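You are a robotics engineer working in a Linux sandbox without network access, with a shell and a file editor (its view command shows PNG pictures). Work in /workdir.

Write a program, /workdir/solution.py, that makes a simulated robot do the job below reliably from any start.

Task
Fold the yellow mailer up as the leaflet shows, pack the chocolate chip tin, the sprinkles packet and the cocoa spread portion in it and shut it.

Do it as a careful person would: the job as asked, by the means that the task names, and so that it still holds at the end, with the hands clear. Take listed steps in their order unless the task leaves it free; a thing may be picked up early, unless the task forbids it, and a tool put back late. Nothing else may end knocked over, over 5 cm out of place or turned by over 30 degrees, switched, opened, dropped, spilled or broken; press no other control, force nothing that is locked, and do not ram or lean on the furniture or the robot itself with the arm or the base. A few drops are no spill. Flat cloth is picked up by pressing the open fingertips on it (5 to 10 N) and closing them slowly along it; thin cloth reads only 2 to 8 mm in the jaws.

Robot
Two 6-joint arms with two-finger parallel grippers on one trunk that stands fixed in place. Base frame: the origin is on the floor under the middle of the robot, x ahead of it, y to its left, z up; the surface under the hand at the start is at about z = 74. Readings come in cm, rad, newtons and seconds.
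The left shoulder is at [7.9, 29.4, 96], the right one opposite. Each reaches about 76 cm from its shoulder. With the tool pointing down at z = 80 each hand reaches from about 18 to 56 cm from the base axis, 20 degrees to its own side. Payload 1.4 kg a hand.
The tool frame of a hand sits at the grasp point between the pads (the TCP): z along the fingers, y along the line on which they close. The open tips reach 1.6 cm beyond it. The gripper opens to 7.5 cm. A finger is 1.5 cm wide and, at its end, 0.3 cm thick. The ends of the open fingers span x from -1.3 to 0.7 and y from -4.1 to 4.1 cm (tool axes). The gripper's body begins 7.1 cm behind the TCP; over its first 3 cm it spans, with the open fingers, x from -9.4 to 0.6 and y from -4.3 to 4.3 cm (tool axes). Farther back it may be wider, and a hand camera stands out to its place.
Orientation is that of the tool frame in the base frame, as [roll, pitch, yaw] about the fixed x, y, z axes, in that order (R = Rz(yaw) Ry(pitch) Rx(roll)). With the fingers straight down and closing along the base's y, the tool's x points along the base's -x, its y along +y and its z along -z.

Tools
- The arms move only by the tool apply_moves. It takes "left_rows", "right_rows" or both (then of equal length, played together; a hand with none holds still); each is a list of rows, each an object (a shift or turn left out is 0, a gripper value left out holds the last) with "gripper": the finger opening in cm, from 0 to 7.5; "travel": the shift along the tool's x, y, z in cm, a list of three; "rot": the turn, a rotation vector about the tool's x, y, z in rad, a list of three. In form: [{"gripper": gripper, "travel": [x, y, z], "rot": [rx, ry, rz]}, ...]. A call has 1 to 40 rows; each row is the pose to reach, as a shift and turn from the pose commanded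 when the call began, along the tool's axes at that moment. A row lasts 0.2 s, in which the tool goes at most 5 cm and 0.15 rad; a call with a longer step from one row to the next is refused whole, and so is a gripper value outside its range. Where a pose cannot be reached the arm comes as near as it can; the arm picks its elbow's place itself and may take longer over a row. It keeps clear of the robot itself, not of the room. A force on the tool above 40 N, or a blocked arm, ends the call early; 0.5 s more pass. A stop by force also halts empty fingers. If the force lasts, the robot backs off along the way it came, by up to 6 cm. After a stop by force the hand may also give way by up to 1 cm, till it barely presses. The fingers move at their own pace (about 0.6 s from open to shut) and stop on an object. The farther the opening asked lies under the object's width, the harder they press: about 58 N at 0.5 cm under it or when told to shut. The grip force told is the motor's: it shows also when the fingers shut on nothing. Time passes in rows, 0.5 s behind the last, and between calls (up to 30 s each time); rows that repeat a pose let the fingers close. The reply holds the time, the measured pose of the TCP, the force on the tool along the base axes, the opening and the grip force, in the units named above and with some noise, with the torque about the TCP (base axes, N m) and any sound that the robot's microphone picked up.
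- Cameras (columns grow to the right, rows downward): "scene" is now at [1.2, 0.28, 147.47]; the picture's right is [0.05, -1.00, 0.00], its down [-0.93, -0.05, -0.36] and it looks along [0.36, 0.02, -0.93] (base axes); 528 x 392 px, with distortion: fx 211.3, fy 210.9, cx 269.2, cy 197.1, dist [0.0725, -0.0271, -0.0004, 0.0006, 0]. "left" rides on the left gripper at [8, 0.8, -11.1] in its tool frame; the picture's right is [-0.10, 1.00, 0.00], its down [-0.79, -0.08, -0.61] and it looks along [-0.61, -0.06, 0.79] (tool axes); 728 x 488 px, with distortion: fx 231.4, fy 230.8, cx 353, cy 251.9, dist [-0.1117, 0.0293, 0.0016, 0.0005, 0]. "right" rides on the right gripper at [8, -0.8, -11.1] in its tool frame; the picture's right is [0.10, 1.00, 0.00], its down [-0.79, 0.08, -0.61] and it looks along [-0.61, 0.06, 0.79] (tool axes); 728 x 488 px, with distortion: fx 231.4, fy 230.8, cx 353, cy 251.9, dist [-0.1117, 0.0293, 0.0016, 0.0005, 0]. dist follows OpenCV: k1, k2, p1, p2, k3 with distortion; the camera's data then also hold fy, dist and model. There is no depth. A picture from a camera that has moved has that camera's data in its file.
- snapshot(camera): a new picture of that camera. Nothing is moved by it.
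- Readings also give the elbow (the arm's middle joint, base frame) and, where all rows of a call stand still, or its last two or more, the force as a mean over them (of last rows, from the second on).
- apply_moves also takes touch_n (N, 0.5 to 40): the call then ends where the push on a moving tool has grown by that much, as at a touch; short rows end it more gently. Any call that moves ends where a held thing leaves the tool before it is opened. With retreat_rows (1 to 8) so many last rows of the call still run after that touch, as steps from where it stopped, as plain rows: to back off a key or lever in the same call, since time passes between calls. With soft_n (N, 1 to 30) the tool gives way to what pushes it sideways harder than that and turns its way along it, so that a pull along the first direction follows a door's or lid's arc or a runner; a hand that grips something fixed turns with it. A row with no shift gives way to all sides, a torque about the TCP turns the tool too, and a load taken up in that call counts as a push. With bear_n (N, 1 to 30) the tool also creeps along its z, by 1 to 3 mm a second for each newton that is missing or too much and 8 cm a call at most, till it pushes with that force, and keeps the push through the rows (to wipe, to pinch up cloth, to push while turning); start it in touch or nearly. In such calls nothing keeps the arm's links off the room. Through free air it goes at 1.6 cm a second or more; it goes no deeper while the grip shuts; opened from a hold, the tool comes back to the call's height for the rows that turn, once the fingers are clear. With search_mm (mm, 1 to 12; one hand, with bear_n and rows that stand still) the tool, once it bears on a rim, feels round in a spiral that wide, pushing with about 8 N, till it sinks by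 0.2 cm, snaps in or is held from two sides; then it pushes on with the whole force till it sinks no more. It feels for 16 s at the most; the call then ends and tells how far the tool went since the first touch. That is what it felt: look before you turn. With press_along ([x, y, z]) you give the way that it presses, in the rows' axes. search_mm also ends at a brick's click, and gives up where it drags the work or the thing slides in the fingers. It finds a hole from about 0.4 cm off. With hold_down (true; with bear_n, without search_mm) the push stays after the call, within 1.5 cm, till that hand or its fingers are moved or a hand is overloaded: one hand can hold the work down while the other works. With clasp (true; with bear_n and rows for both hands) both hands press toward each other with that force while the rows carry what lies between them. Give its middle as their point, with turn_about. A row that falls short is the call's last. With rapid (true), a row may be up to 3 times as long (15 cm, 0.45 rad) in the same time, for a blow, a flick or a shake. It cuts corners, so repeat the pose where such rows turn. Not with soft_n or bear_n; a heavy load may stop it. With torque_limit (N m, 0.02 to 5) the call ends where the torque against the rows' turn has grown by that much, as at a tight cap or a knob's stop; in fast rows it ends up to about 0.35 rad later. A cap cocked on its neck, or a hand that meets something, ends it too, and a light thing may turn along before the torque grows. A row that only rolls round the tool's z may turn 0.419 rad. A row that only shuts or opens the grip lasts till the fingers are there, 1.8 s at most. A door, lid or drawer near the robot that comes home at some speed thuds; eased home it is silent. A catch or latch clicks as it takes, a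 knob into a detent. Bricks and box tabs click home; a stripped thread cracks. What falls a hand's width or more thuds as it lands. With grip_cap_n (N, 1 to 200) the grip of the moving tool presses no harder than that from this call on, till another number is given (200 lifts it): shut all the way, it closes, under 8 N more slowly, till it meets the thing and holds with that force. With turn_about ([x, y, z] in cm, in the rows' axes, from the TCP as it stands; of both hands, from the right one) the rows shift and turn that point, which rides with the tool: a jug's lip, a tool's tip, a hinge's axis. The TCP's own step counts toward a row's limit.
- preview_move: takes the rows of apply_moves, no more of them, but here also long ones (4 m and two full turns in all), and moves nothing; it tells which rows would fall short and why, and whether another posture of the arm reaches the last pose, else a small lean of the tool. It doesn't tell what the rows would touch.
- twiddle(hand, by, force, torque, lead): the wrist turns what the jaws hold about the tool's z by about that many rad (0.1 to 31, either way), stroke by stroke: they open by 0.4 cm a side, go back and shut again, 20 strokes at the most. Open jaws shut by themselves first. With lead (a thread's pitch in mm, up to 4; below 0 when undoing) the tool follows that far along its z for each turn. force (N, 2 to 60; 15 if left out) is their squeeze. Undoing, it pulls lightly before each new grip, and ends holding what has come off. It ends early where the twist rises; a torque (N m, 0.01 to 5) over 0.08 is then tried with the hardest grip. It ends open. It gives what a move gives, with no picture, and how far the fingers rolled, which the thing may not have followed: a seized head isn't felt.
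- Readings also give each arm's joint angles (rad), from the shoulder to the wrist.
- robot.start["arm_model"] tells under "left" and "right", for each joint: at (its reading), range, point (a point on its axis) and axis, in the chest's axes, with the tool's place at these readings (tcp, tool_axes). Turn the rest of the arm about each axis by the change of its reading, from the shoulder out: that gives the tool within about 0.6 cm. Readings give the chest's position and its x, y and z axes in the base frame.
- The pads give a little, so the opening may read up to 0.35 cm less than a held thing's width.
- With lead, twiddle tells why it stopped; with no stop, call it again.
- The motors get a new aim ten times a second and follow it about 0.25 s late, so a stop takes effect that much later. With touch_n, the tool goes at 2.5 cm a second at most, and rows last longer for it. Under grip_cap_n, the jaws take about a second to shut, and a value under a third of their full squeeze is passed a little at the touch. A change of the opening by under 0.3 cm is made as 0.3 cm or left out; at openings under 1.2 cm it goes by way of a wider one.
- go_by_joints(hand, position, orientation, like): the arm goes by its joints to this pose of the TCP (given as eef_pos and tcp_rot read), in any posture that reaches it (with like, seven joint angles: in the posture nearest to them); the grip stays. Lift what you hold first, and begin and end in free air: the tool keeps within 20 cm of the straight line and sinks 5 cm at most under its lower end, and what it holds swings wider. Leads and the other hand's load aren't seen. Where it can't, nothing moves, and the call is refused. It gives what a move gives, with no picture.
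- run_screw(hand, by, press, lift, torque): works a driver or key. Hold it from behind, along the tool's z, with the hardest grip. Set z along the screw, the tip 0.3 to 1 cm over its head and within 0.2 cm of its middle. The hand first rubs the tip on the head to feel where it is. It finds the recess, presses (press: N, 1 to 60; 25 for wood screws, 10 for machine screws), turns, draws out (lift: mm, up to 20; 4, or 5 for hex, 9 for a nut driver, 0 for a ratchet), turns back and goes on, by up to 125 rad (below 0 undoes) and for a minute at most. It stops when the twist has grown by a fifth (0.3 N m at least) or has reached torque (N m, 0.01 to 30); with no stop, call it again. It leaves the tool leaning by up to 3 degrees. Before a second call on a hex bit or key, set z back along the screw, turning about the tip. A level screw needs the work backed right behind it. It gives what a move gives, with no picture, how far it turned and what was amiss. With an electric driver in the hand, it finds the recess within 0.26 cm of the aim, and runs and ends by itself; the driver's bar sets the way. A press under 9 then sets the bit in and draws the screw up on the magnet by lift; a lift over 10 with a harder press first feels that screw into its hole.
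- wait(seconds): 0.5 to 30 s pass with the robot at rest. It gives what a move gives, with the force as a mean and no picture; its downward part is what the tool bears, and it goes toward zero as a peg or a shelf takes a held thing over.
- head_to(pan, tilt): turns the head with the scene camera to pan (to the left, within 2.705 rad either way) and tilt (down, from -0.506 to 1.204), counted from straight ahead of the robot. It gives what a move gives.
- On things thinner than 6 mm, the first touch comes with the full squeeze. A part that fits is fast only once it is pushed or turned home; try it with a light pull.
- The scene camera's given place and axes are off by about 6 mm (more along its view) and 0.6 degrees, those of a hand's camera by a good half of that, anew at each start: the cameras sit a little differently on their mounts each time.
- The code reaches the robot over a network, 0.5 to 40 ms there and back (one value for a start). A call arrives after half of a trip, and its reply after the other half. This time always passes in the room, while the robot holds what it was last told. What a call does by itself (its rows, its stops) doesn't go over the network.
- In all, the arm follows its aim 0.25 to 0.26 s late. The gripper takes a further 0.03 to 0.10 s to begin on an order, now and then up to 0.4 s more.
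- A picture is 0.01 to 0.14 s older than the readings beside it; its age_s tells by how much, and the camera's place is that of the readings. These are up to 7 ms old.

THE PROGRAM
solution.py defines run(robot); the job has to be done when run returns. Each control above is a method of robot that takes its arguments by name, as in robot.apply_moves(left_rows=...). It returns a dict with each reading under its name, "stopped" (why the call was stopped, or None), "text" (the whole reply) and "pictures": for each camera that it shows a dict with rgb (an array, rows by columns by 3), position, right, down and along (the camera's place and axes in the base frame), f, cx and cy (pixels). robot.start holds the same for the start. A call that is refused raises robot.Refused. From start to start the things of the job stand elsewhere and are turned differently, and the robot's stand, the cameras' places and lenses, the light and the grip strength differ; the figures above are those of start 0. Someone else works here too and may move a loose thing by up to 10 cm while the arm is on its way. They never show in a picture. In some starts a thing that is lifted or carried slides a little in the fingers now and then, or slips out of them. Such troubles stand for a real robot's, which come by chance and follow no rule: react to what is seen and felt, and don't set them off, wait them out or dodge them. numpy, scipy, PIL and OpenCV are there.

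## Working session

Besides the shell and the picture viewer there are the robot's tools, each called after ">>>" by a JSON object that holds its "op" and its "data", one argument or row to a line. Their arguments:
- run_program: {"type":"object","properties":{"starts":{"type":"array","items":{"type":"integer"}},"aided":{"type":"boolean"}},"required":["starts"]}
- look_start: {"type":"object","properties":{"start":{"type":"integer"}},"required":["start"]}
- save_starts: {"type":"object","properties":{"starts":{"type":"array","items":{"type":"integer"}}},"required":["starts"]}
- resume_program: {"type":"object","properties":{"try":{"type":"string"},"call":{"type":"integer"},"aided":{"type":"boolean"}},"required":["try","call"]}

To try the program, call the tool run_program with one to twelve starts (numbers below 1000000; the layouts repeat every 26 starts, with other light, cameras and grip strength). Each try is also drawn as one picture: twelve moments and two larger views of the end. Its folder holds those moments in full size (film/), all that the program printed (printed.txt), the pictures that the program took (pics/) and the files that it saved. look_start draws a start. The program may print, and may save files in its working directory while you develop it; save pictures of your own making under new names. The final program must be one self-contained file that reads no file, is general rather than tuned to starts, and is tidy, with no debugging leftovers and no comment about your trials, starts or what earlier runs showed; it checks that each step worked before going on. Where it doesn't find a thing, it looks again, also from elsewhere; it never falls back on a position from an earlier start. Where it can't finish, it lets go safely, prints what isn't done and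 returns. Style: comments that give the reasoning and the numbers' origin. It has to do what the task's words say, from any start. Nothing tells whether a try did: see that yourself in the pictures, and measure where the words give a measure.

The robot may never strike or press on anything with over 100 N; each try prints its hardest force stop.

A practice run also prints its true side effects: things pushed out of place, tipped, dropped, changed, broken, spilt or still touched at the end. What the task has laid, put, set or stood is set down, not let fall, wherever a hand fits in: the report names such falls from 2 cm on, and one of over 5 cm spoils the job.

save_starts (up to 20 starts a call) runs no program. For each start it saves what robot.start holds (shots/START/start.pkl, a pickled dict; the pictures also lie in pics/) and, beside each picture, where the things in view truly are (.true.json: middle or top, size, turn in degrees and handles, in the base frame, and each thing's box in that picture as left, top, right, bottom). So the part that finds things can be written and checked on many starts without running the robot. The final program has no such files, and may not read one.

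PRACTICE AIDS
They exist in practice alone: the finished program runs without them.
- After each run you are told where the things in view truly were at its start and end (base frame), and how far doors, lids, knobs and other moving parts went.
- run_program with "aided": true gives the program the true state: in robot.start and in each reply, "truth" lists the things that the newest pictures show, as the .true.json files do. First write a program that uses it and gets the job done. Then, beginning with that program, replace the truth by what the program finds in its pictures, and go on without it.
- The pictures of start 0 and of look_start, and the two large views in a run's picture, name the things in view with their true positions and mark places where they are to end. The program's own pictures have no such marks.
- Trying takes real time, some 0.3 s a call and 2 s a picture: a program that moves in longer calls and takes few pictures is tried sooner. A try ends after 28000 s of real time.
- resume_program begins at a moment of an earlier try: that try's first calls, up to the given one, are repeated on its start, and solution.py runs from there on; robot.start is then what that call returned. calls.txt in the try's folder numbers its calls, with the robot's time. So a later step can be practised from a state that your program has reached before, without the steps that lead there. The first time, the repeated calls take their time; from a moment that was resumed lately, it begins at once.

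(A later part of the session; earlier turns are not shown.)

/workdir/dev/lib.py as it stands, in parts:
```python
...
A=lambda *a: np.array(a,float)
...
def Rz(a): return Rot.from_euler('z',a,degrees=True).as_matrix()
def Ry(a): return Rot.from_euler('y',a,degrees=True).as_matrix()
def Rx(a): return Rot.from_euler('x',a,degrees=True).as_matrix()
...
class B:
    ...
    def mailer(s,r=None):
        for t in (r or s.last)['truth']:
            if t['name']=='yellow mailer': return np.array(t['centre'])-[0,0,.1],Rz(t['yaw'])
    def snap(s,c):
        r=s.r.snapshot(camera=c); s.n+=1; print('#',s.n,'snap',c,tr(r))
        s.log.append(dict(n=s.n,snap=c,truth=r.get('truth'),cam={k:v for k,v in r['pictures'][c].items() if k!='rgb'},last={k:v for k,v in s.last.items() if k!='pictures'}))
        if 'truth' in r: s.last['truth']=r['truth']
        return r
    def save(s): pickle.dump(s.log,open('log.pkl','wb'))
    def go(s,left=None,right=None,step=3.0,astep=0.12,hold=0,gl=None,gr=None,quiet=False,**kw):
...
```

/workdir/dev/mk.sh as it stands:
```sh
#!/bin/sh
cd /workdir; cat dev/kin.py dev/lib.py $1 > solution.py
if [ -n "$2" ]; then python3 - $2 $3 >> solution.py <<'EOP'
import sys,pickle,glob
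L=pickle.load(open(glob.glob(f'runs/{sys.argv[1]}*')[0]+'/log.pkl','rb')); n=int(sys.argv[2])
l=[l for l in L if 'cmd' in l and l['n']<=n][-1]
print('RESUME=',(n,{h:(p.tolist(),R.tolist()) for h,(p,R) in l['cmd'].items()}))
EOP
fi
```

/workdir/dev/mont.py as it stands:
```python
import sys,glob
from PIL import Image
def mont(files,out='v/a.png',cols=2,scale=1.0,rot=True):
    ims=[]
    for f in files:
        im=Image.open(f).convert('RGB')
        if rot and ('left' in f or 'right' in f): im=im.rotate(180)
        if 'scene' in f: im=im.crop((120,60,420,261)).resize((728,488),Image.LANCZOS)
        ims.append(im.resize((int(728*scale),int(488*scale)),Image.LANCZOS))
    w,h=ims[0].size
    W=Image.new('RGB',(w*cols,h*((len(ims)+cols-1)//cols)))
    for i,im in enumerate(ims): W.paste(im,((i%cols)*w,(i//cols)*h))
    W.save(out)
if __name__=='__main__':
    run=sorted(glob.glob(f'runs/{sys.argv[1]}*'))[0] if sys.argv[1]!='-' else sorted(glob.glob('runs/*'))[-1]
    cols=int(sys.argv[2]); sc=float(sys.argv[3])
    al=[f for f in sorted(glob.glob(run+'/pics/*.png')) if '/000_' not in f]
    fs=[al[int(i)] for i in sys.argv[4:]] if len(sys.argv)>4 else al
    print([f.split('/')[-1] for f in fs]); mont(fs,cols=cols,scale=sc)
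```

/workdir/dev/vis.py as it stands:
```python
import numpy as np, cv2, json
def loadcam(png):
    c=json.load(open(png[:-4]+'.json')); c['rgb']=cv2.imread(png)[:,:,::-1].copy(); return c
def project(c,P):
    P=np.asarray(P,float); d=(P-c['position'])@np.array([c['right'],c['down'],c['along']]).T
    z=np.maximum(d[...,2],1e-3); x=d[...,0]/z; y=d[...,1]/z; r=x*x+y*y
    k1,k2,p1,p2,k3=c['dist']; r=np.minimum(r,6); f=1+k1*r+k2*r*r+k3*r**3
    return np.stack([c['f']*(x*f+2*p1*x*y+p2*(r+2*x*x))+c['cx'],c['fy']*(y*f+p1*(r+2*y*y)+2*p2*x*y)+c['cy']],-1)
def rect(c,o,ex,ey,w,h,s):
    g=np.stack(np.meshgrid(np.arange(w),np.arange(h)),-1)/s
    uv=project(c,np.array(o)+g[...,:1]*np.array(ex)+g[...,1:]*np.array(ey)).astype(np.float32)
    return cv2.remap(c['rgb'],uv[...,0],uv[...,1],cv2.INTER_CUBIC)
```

View /workdir/v/a.png

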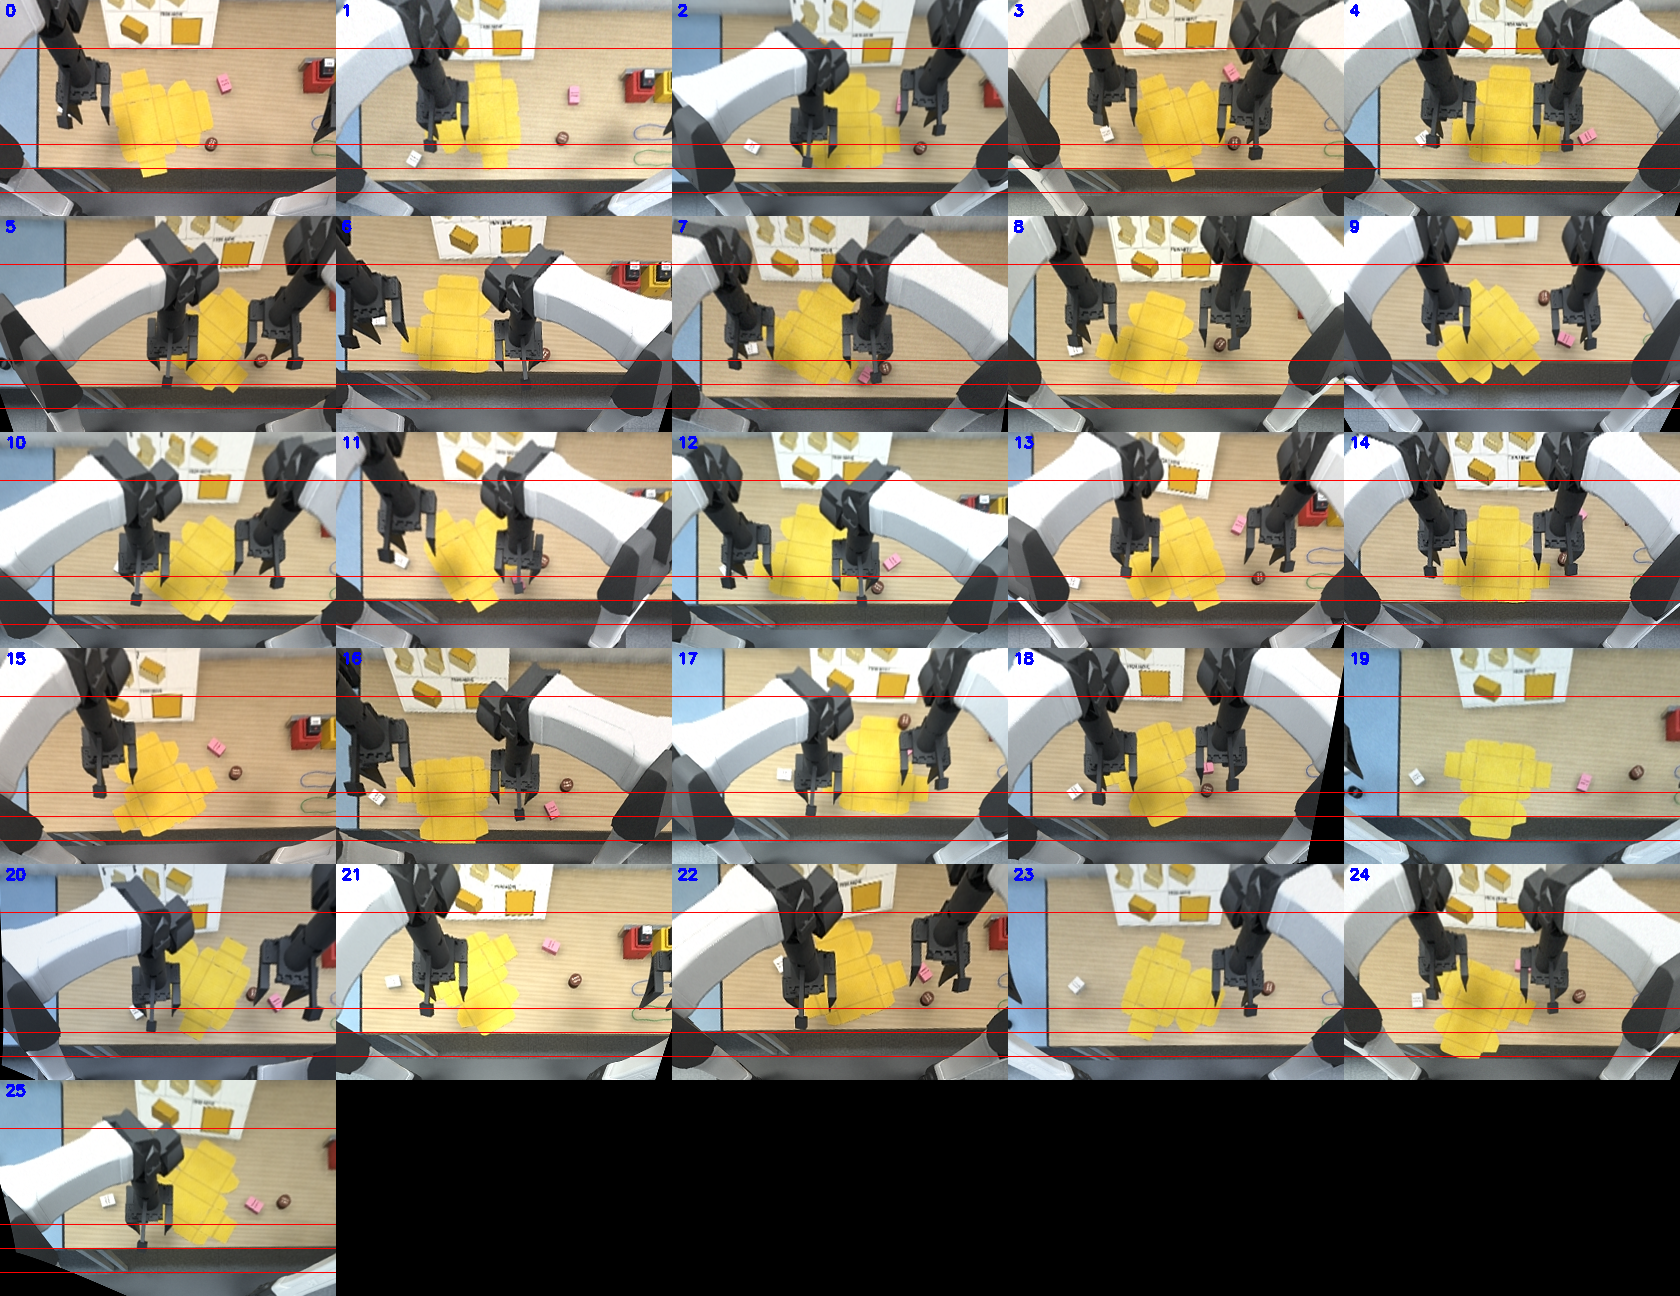

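```bash
cd /workdir
cat > dev/e10.py <<'EOF'
def run(robot):
    b=B(robot)
    b.go((A(30,40,98.),D),(A(30,-40,98.),D),quiet=True); b.snap('scene')
    c,M=b.mailer(); W=lambda u,v,z: c+M@A(u,v,z)
    for p,R in ((A(50,16,86),Ry(-10)@D),(A(52,8,86),Ry(-10)@D),(A(66,10,86),Rz(-10)@Ry(-30)@D),(A(40,8,80),D)):
        b.go((p,R),gl=0,quiet=True); b.snap('left')
    b.go((A(36,10,84),D),quiet=True)
    b.go(right=(A(36,-6,83),Rz(90)@Ry(-35)@D),gr=7.5,quiet=True); b.snap('right')
    b.go((A(36,10,84),Rz(80)@D),quiet=True); b.snap('right')
    b.go((A(36,10,84),Rz(80)@D),gl=7.5,hold=4,quiet=True); b.snap('right')
    b.go((A(36,10,84),D),quiet=True); b.snap('right')
    b.go((A(36,12,84),Rx(-50)@D),quiet=True); b.snap('right')
    b.save()
EOF
dev/mk.sh dev/e10.py
```

```text
(no output)
```

>>> {"op": "run_program", "data": {
  "starts": [4],
  "aided": true
}}

```text
start 4: the program ran to its end; ended at 24 s after 21 calls; force stops 0; side effects: none; picture: runs/016_start4/film.png
truly, at the start (base frame, cm): yellow mailer middle [42.9, 2.3, 74.1], turned -93.0 degrees; chocolate chip tin middle [49.0, -20.5, 75.1], turned -142.0 degrees; yellow mailer inside top [43.3, 2.3, 74.2], turned -93.0 degrees; sprinkles packet middle [42.1, -30.5, 75.0], turned 30.0 degrees; cocoa spread portion middle [40.4, 35.2, 74.9], turned -142.0 degrees; yellow mailer right front ear middle [33.8, -9.0, 74.1], turned to -0.0 degrees (shut 90.0, open 0.0); yellow mailer right wall top middle [42.0, -13.5, 74.1], turned to 0.0 degrees (shut 90.0, open 0.0); yellow mailer right outer wall middle [42.2, -10.2, 74.1], turned to -0.0 degrees (shut 90.0, open 0.0); yellow mailer right inner wall middle [41.8, -16.6, 74.1], turned to 0.0 degrees (shut 90.0, open 0.0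); yellow mailer left front ear middle [35.1, 14.6, 74.1], turned to -0.0 degrees (shut 90.0, open 0.0); yellow mailer front wall middle [34.3, 2.8, 74.1], turned to 0.0 degrees (shut 90.0, open 0.0); yellow mailer left outer wall middle [43.6, 14.9, 74.1], turned to -0.0 degrees (shut 90.0, open 0.0); yellow mailer left wall top middle [43.8, 18.2, 74.1], turned to 0.0 degrees (shut 90.0, open 0.0); yellow mailer left inner wall middle [44.0, 21.3, 74.1], turned to 0.0 degrees (shut 90.0, open 0.0); yellow mailer right back ear middle [50.7, -9.9, 74.1], turned to 0.0 degrees (shut 90.0, open 0.0); yellow mailer back wall middle [51.5, 1.9, 74.1], turned to -0.0 degrees (shut 90.0, open 0.0)
truly, at the end (base frame, cm): yellow mailer middle [42.9, 2.3, 74.1], turned -93.0 degrees; chocolate chip tin middle [49.0, -20.5, 75.1], turned -142.0 degrees; yellow mailer inside top [43.3, 2.3, 74.2], turned -93.0 degrees; sprinkles packet middle [42.1, -30.5, 75.0], turned 30.0 degrees; cocoa spread portion middle [40.4, 35.2, 74.9], turned -142.0 degrees; yellow mailer right front ear middle [33.8, -9.0, 74.1], turned to -0.0 degrees (shut 90.0, open 0.0); yellow mailer left front ear middle [35.1, 14.6, 74.1], turned to -0.0 degrees (shut 90.0, open 0.0); yellow mailer right outer wall middle [42.2, -10.2, 74.1], turned to -0.0 degrees (shut 90.0, open 0.0); yellow mailer left outer wall middle [43.6, 14.9, 74.1], turned to -0.0 degrees (shut 90.0, open 0.0); yellow mailer right wall top middle [42.0, -13.5, 74.1], turned to 0.0 degrees (shut 90.0, open 0.0); yellow mailer front wall middle [34.3, 2.8, 74.1], turned to 0.0 degrees (shut 90.0, open 0.0); yellow mailer left wall top middle [43.8, 18.2, 74.1], turned to 0.0 degrees (shut 90.0, open 0.0); yellow mailer right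 inner wall middle [41.8, -16.6, 74.1], turned to 0.0 degrees (shut 90.0, open 0.0); yellow mailer left inner wall middle [44.0, 21.3, 74.1], turned to 0.0 degrees (shut 90.0, open 0.0); yellow mailer right back ear middle [50.7, -9.9, 74.1], turned to 0.0 degrees (shut 90.0, open 0.0); yellow mailer left back ear middle [52.0, 13.7, 74.1], turned to 0.0 degrees (shut 90.0, open 0.0)
truly, parts that move: yellow mailer right front ear turns from 90 (shut) to 0 (open) degrees: -0 at the start, -0 to -0 on the way, -0 at the end; yellow mailer right wall top turns from 90 (shut) to 0 (open) degrees: 0 at the start, 0 to 0 on the way, 0 at the end; yellow mailer right outer wall turns from 90 (shut) to 0 (open) degrees: -0 at the start, -0 to -0 on the way, -0 at the end; yellow mailer right inner wall turns from 90 (shut) to 0 (open) degrees: 0 at the start, 0 to 0 on the way, 0 at the end; yellow mailer left front ear turns from 90 (shut) to 0 (open) degrees: -0 at the start, -0 to -0 on the way, -0 at the end; yellow mailer front wall turns from 90 (shut) to 0 (open) degrees: 0 at the start, 0 to 0 on the way, 0 at the end; yellow mailer left outer wall turns from 90 (shut) to 0 (open) degrees: -0 at the start, -0 to -0 on the way, -0 at the end; yellow mailer left wall top turns from 90 (shut) to 0 (open) degrees: 0 at the start, 0 to 0 on the way, 0 at the end
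```

```bash
cd /workdir; grep -v snap $(ls -d runs/* | tail -1)/out.txt | cut -c1-150; python3 dev/mont.py - 2 1 5 6 7 9
```

```text
   STOP None ["left hand out of reach, approached as far as the arm can: row 2 (row 2: the arm can't take that pose from this posture; short by 2.8 cm
['015_right.png', '017_right.png', '019_right.png', '024_right.png']
```

View /workdir/v/a.png

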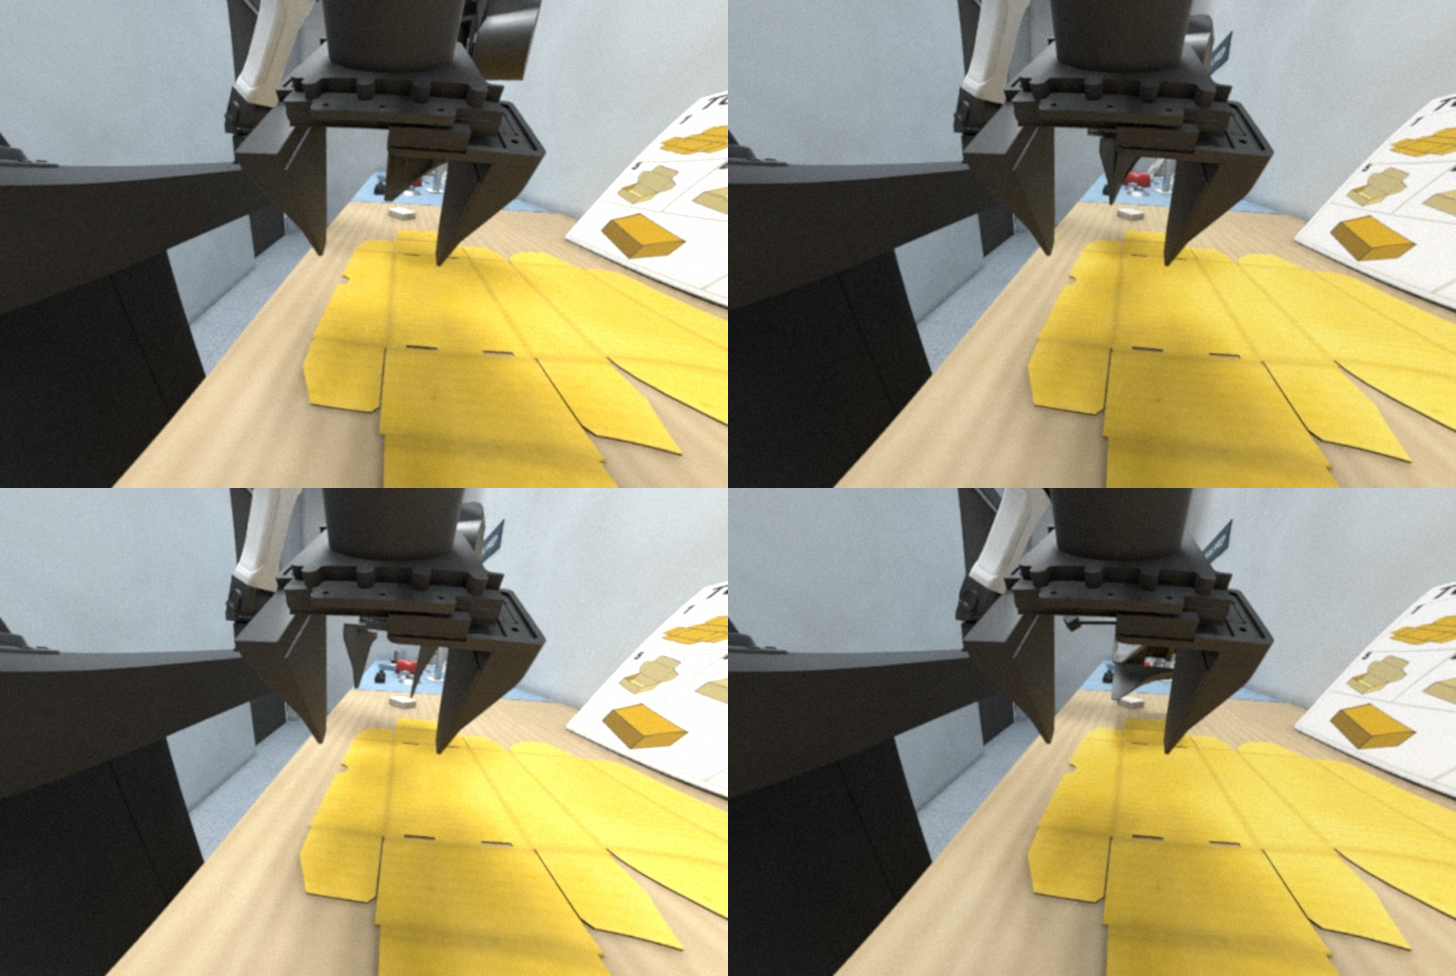

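```bash
cd /workdir; ls runs/016*/pics/*.png; cat > dev/t5.py <<'EOF'
exec(open('dev/vis.py').read())
import glob
fs=sorted(glob.glob('runs/016*/pics/*_left.png'))[1:]
a=np.radians(-93.3); U=np.array([np.cos(a),np.sin(a),0]); V=np.array([-np.sin(a),np.cos(a),0]); C=np.array([42.9,2.3,74.15])
S=24; T=[]
for f in (fs[1],fs[2]):
    c=loadcam(f); im=rect(c,C-24*U+30*V,U,-V,30*S,44*S,S).copy()
    for u in range(-24,6,2):
        for v in range(-14,30,2): cv2.circle(im,((u+24)*S,(30-v)*S),2 if u%10 or v%10 else 4,(0,0,255),-1)
    T.append(im)
cv2.imwrite('v/a.png',np.hstack(T)[:,:,::-1])
EOF
python3 dev/t5.py
```

```text
runs/016_start4/pics/000_left.png
runs/016_start4/pics/000_right.png
runs/016_start4/pics/000_scene.png
runs/016_start4/pics/002_scene.png
runs/016_start4/pics/004_left.png
runs/016_start4/pics/006_left.png
runs/016_start4/pics/009_left.png
runs/016_start4/pics/011_left.png
runs/016_start4/pics/015_right.png
runs/016_start4/pics/017_right.png
runs/016_start4/pics/019_right.png
runs/016_start4/pics/022_right.png
runs/016_start4/pics/024_right.png
```

View /workdir/v/a.png

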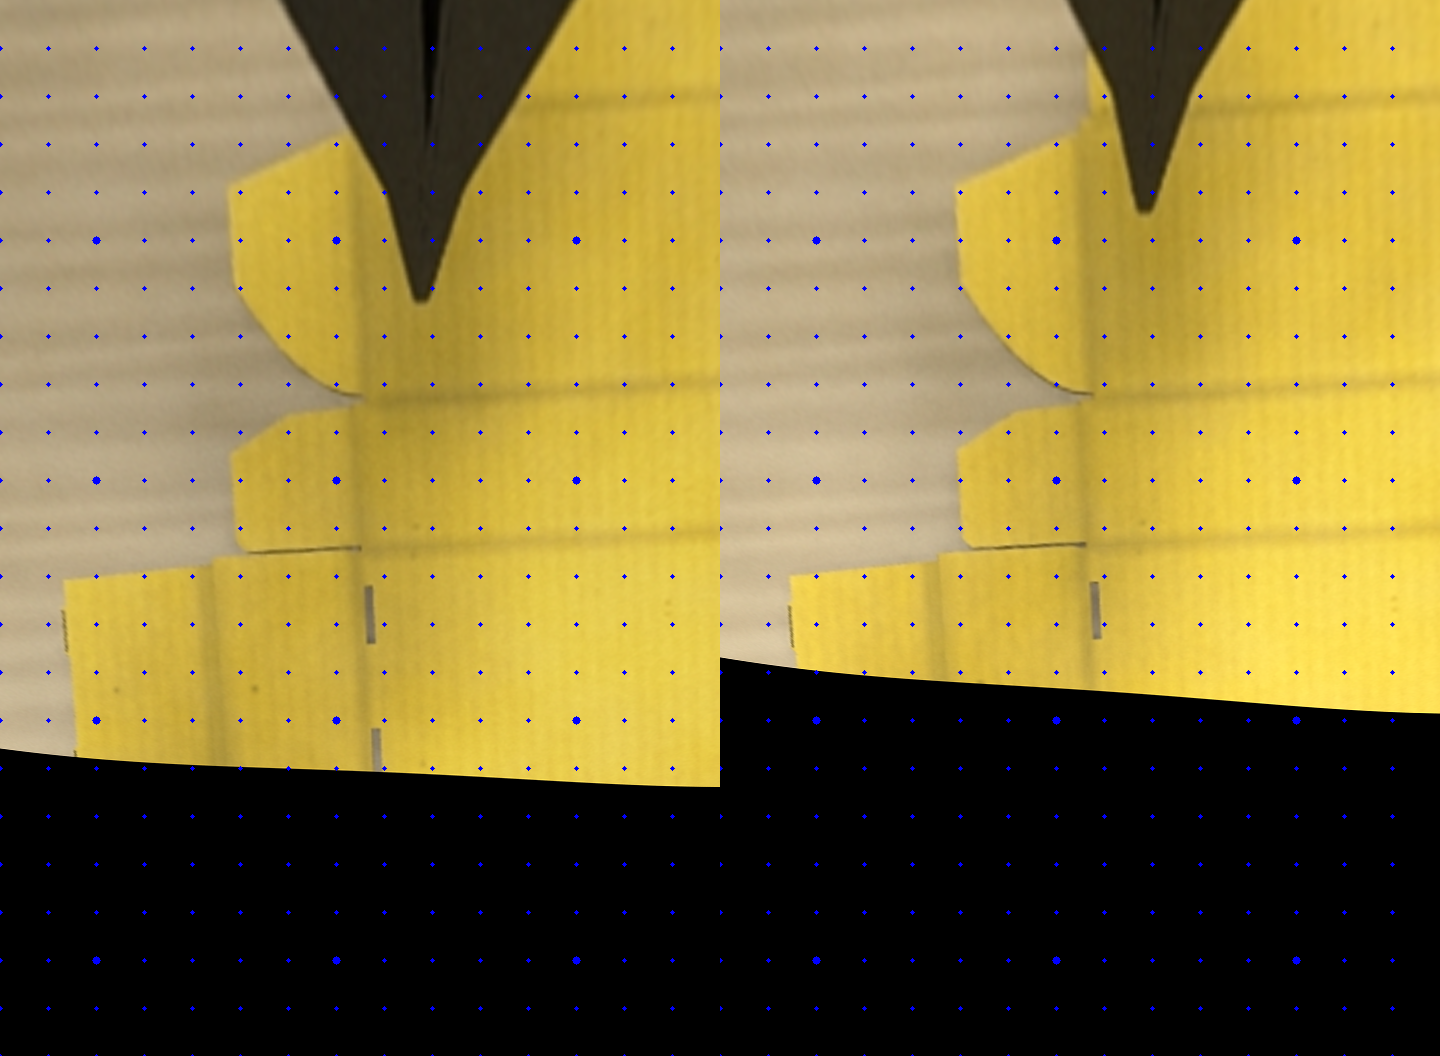

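```bash
cd /workdir; echo ----; cat dev/lib.py; echo ----; cat dev/kin.py; echo ---; cat dev/mk.sh; ls dev runs
```

```text
----
MODEL={'arm_model': {'left': {'at': [0.48677, 0.17541, 0.0, 1.64393, 1.3172, 1.57865, 0.48485], 'range': [[-2.58309, 3.01942], [-1.53589, 2.05949], [0.0, 0.0], [0.03491, 3.05433], [-1.53589, 1.53589], [0.03491, 3.10669], [-2.05949, 2.05949]], 'point': [[6.0, 30.0, -4.09], [7.77, 29.06, 0.0], [7.77, 29.06, 0.0], [11.84, 26.91, 25.99], [34.13, 15.11, 25.78], [37.66, 13.25, 18.4], [34.2, 15.11, 14.85]], 'axis': [[0.0, 0.0, -1.0], [0.4677, 0.8839, 0.0], [0.0, 0.0, 0.0], [0.4677, 0.8839, 0.0], [0.4677, 0.8839, 0.0], [0.8839, -0.4677, 0.005], [-0.0081, -0.0046, 1.0]], 'slides': [False, False, False, False, False, False, False], 'tcp': [29.9, 15.18, 1.72], 'tool_axes': [[-1.0, 0.0019, -0.0081], [0.0019, 1.0, 0.0047], [0.0081, 0.0046, -1.0]]}, 'right': {'at': [0.56165, 0.30456, 0.0, 1.58144, 1.24948, 1.57621, 0.55676], 'range': [[-2.58309, 3.01942], [-1.53589, 2.05949], [0.0, 0.0], [0.03491, 3.05433], [-1.53589, 1.53589], [0.03491, 3.10669], [-2.05949, 2.05949]], 'point': [[6.0, -30.0, -4.09], [7.69, -28.93, 0.0], [7.69, -28.93, 0.0], [14.39, -24.72, 25.19], [35.68, -11.32, 23.29], [39.06, -9.2, 15.92], [35.75, -11.31, 12.36]], 'axis': [[0.0, 0.0, 1.0], [-0.5325, 0.8464, 0.0], [0.0, 0.0, 0.0], [-0.5325, 0.8464, 0.0], [-0.5325, 0.8464, 0.0], [-0.8464, -0.5325, -0.0061], [0.0081, -0.0014, -1.0]], 'slides': [False, False, False, False, False, False, False], 'tcp': [31.46, -11.34, -0.77], 'tool_axes': [[-1.0, -0.0047, -0.0081], [-0.0047, 1.0, -0.0014], [0.0081, -0.0014, -1.0]]}}, 'chest position': [-0.0, -0.0, 95.99], 'chest axes': [[1.0, 0.0004, 0.0], [-0.0004, 1.0, 0.0], [0.0, 0.0, 1.0]]}
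RESUME=None
import json, time, pickle, sys
if 'run_' not in sys.argv[0] and 'dev/' in sys.argv[0]: pass
else:
    _f=open('out.txt','w',buffering=1); _p=print
    def print(*a,**k): _p(*a,file=_f,**k)
np.set_printoptions(precision=2,suppress=True,linewidth=200)
A=lambda *a: np.array(a,float)
def pose(r,h): return np.array(r[h+'_eef_pos'],float), Rot.from_euler('xyz',r[h+'_tcp_rot']).as_matrix()
D=np.diag([-1.,1,-1])
def Rz(a): return Rot.from_euler('z',a,degrees=True).as_matrix()
def Ry(a): return Rot.from_euler('y',a,degrees=True).as_matrix()
def Rx(a): return Rot.from_euler('x',a,degrees=True).as_matrix()
SH={'right front ear':'rfe','left front ear':'lfe','right back ear':'rbe','left back ear':'lbe','front wall':'F','back wall':'B','right outer wall':'ro','left outer wall':'lo','right wall top':'rt','left wall top':'lt','right inner wall':'ri','left inner wall':'li','lid':'lid','tuck flap':'tuck','right lid wing':'rw','left lid wing':'lw'}
def tr(r,all=False):
    o=[]
    for t in r.get('truth') or []:
        n=t['name']
        if n=='yellow mailer': o.insert(0,f"M{t['centre']} y{t['yaw']} t{t['tilt']}")
        elif 'now' in t and n[14:] in SH and (all or abs(t['now'])>0.5): o.append(f"{SH[n[14:]]}={t['now']:.0f}")
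    return ' '.join(o)
class B:
    def __init__(s,robot):
        s.r=robot; s.last=robot.start
        s.cmd={h:pose(robot.start,h) for h in('left','right')}
        s.k={h:Kin(robot.start if 'arm_model' in robot.start else MODEL,h) for h in s.cmd}
        s.log=[]; s.n=0
        if RESUME: s.n=RESUME[0]; s.cmd={h:(np.array(p),np.array(R)) for h,(p,R) in RESUME[1].items()}
    def wait(s,t):
        s.last=s.r.wait(seconds=t); s.n+=1; return s.last
    def q(s,h): return np.array(s.last[h+'_joint angles'])[[0,1,3,4,5,6]]
    def mailer(s,r=None):
        for t in (r or s.last)['truth']:
            if t['name']=='yellow mailer': return np.array(t['centre'])-[0,0,.1],Rz(t['yaw'])
    def snap(s,c):
        r=s.r.snapshot(camera=c); s.n+=1; print('#',s.n,'snap',c,tr(r))
        s.log.append(dict(n=s.n,snap=c,truth=r.get('truth'),cam={k:v for k,v in r['pictures'][c].items() if k!='rgb'},last={k:v for k,v in s.last.items() if k!='pictures'}))
        if 'truth' in r: s.last['truth']=r['truth']
        return r
    def save(s): pickle.dump(s.log,open('log.pkl','wb'))
    def go(s,left=None,right=None,step=3.0,astep=0.12,hold=0,gl=None,gr=None,quiet=False,**kw):
        "left/right: pose or list of poses (same count)"
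        tg={h:(t if isinstance(t,list) else [t]) for h,t in(('left',left),('right',right)) if t is not None}
        g={'left':gl,'right':gr}
        for h in g:
            if g[h] is not None and h not in tg: tg[h]=[s.cmd[h]]
        m=max(len(t) for t in tg.values())
        for h in tg: tg[h]=tg[h]+[tg[h][-1]]*(m-len(tg[h]))
        seq={h:[] for h in tg}; cur=dict(s.cmd)
        for j in range(m):
            n=1
            for h in tg:
                p,R=tg[h][j]; p0,R0=cur[h]
                n=max(n,int(np.ceil(np.linalg.norm(p-p0)/step)),int(np.ceil(np.linalg.norm(logr(R0.T@R))/astep)))
            for h in tg:
                p,R=tg[h][j]; p0,R0=cur[h]; w=logr(R0.T@R)
                seq[h]+=[(p0+(p-p0)*(i+1)/n,R0@rotv(w*(i+1)/n)) for i in range(n)]; cur[h]=(p,R)
        for h in seq: seq[h]+=[seq[h][-1]]*hold
        N=len(next(iter(seq.values())))
        for a in range(0,N,40):
            rows={}
            for h in seq:
                p0,R0=s.cmd[h]
                rows[h+'_rows']=[dict(travel=list(R0.T@(p-p0)),rot=list(logr(R0.T@R)),**({} if g[h] is None else {'gripper':g[h]})) for p,R in seq[h][a:a+40]]
            r=s.r.apply_moves(**rows,**kw); s.last=r; s.n+=1
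            extra=[l for l in r['text'].split('\n') if not l.startswith(('t:','left_','right_','left j','right j','chest','head'))]
            for h in seq:
                s.cmd[h]=seq[h][a:a+40][-1]; p,R=pose(r,h)
                if not quiet: print('#',s.n,h[0],'t',r['t'],'cmd',s.cmd[h][0],'err',p-s.cmd[h][0],np.degrees(logr(R@s.cmd[h][1].T)).round(1),'F',r[h+'_wrist_force'],'w',r[h+'_width'])
            if r['stopped'] or extra: print('   STOP',r['stopped'],extra)
            if tr(r) and not quiet: print('     ',tr(r))
            s.log.append(dict(n=s.n,cmd=dict(s.cmd),r={k:v for k,v in r.items() if k!='pictures'}))
            if r['stopped'] or 'out of reach' in r['text']:
                for h in seq: s.cmd[h]=pose(r,h)
                break
        return r
KP=A(80,80,80,10,10,10)
def tip(p,R,loc): return (np.array(p,float)-R@np.array(loc,float),R)
def push(b,h,ps,loc,F):
    "commanded pose that gives force F (N, on the world) at tool point loc when the tool is at ps"
    k=b.k[h]; q,e=k.ik(*ps,b.q(h))
    if e>.1: print('IK FAIL',h,e)
    p,R,J=k.jac(q); J[:3]/=100; F=np.array(F,float)
    return k.fk(q+J.T@np.r_[F,np.cross(R@np.array(loc)/100,F)]/KP)
def loc(b,h,L):
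    c,M=b.mailer(); p,R=pose(b.last,h); return M.T@(p+R@np.array(L)-c)
def ang(b,n):
    for t in b.last['truth']:
        if SH.get(t['name'][14:])==n: return t['now']
----
import numpy as np
from scipy.spatial.transform import Rotation as Rot
def rotv(w):
    a=np.linalg.norm(w)
    if a<1e-12: return np.eye(3)
    k=np.asarray(w)/a; K=np.array([[0,-k[2],k[1]],[k[2],0,-k[0]],[-k[1],k[0],0]])
    return np.eye(3)+np.sin(a)*K+(1-np.cos(a))*K@K
def logr(R): return Rot.from_matrix(R).as_rotvec()
class Kin:
    def __init__(s,start,h):
        m=start['arm_model'][h]; use=[0,1,3,4,5,6]
        c=np.array(start['chest position']); A=np.array(start['chest axes']).T
        s.q0=np.array(m['at'])[use]; s.lim=np.array(m['range'])[use]
        s.pt=np.array(m['point'])[use]@A.T+c; s.ax=np.array(m['axis'])[use]@A.T
        s.ax/=np.linalg.norm(s.ax,axis=1)[:,None]
        s.p0=A@m['tcp']+c; s.R0=Rot.from_matrix(A@np.array(m['tool_axes']).T).as_matrix()
    def fk(s,q,full=False):
        R=np.eye(3); t=np.zeros(3); P=[];X=[]
        for i in range(6):
            P.append(R@s.pt[i]+t); X.append(R@s.ax[i])
            Q=rotv(s.ax[i]*(q[i]-s.q0[i])); t=t+R@(s.pt[i]-Q@s.pt[i]); R=R@Q
        p=R@s.p0+t; Rt=R@s.R0
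        if full: return p,Rt,np.array(P),np.array(X)
        return p,Rt
    def jac(s,q):
        p,R,P,X=s.fk(q,True)
        return p,R,np.vstack([np.cross(X,p-P).T,X.T])
    def ik(s,p,R,q,n=60):
        q=np.array(q,float)
        for _ in range(n):
            pp,RR,J=s.jac(q); e=np.r_[p-pp,20*logr(R@RR.T)]; J[3:]*=20
            if np.linalg.norm(e)<1e-3: break
            d=np.linalg.solve(J.T@J+0.5*np.eye(6),J.T@e)
            q=np.clip(q+d*min(1,0.4/max(1e-9,abs(d).max())),s.lim[:,0],s.lim[:,1])
        return q,np.linalg.norm(e)
---
#!/bin/sh
cd /workdir; cat dev/kin.py dev/lib.py $1 > solution.py
if [ -n "$2" ]; then python3 - $2 $3 >> solution.py <<'EOP'
import sys,pickle,glob
L=pickle.load(open(glob.glob(f'runs/{sys.argv[1]}*')[0]+'/log.pkl','rb')); n=int(sys.argv[2])
l=[l for l in L if 'cmd' in l and l['n']<=n][-1]
print('RESUME=',(n,{h:(p.tolist(),R.tolist()) for h,(p,R) in l['cmd'].items()}))
EOP
fi
dev:
e10.py
e2.py
e3.py
e4.py
e5.py
e6.py
e7.py
e8.py
e9.py
kin.py
lib.py
mk.sh
mont.py
t1.py
t2.py
t3.py
t4.py
t5.py
vis.py

runs:
003_start4
004_start4
005_start4
006_start4
007_start4
008_start4
009_start4
010_start4
011_start4
012_start4
013_start4
014_start4
015_start4
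016_start4
```

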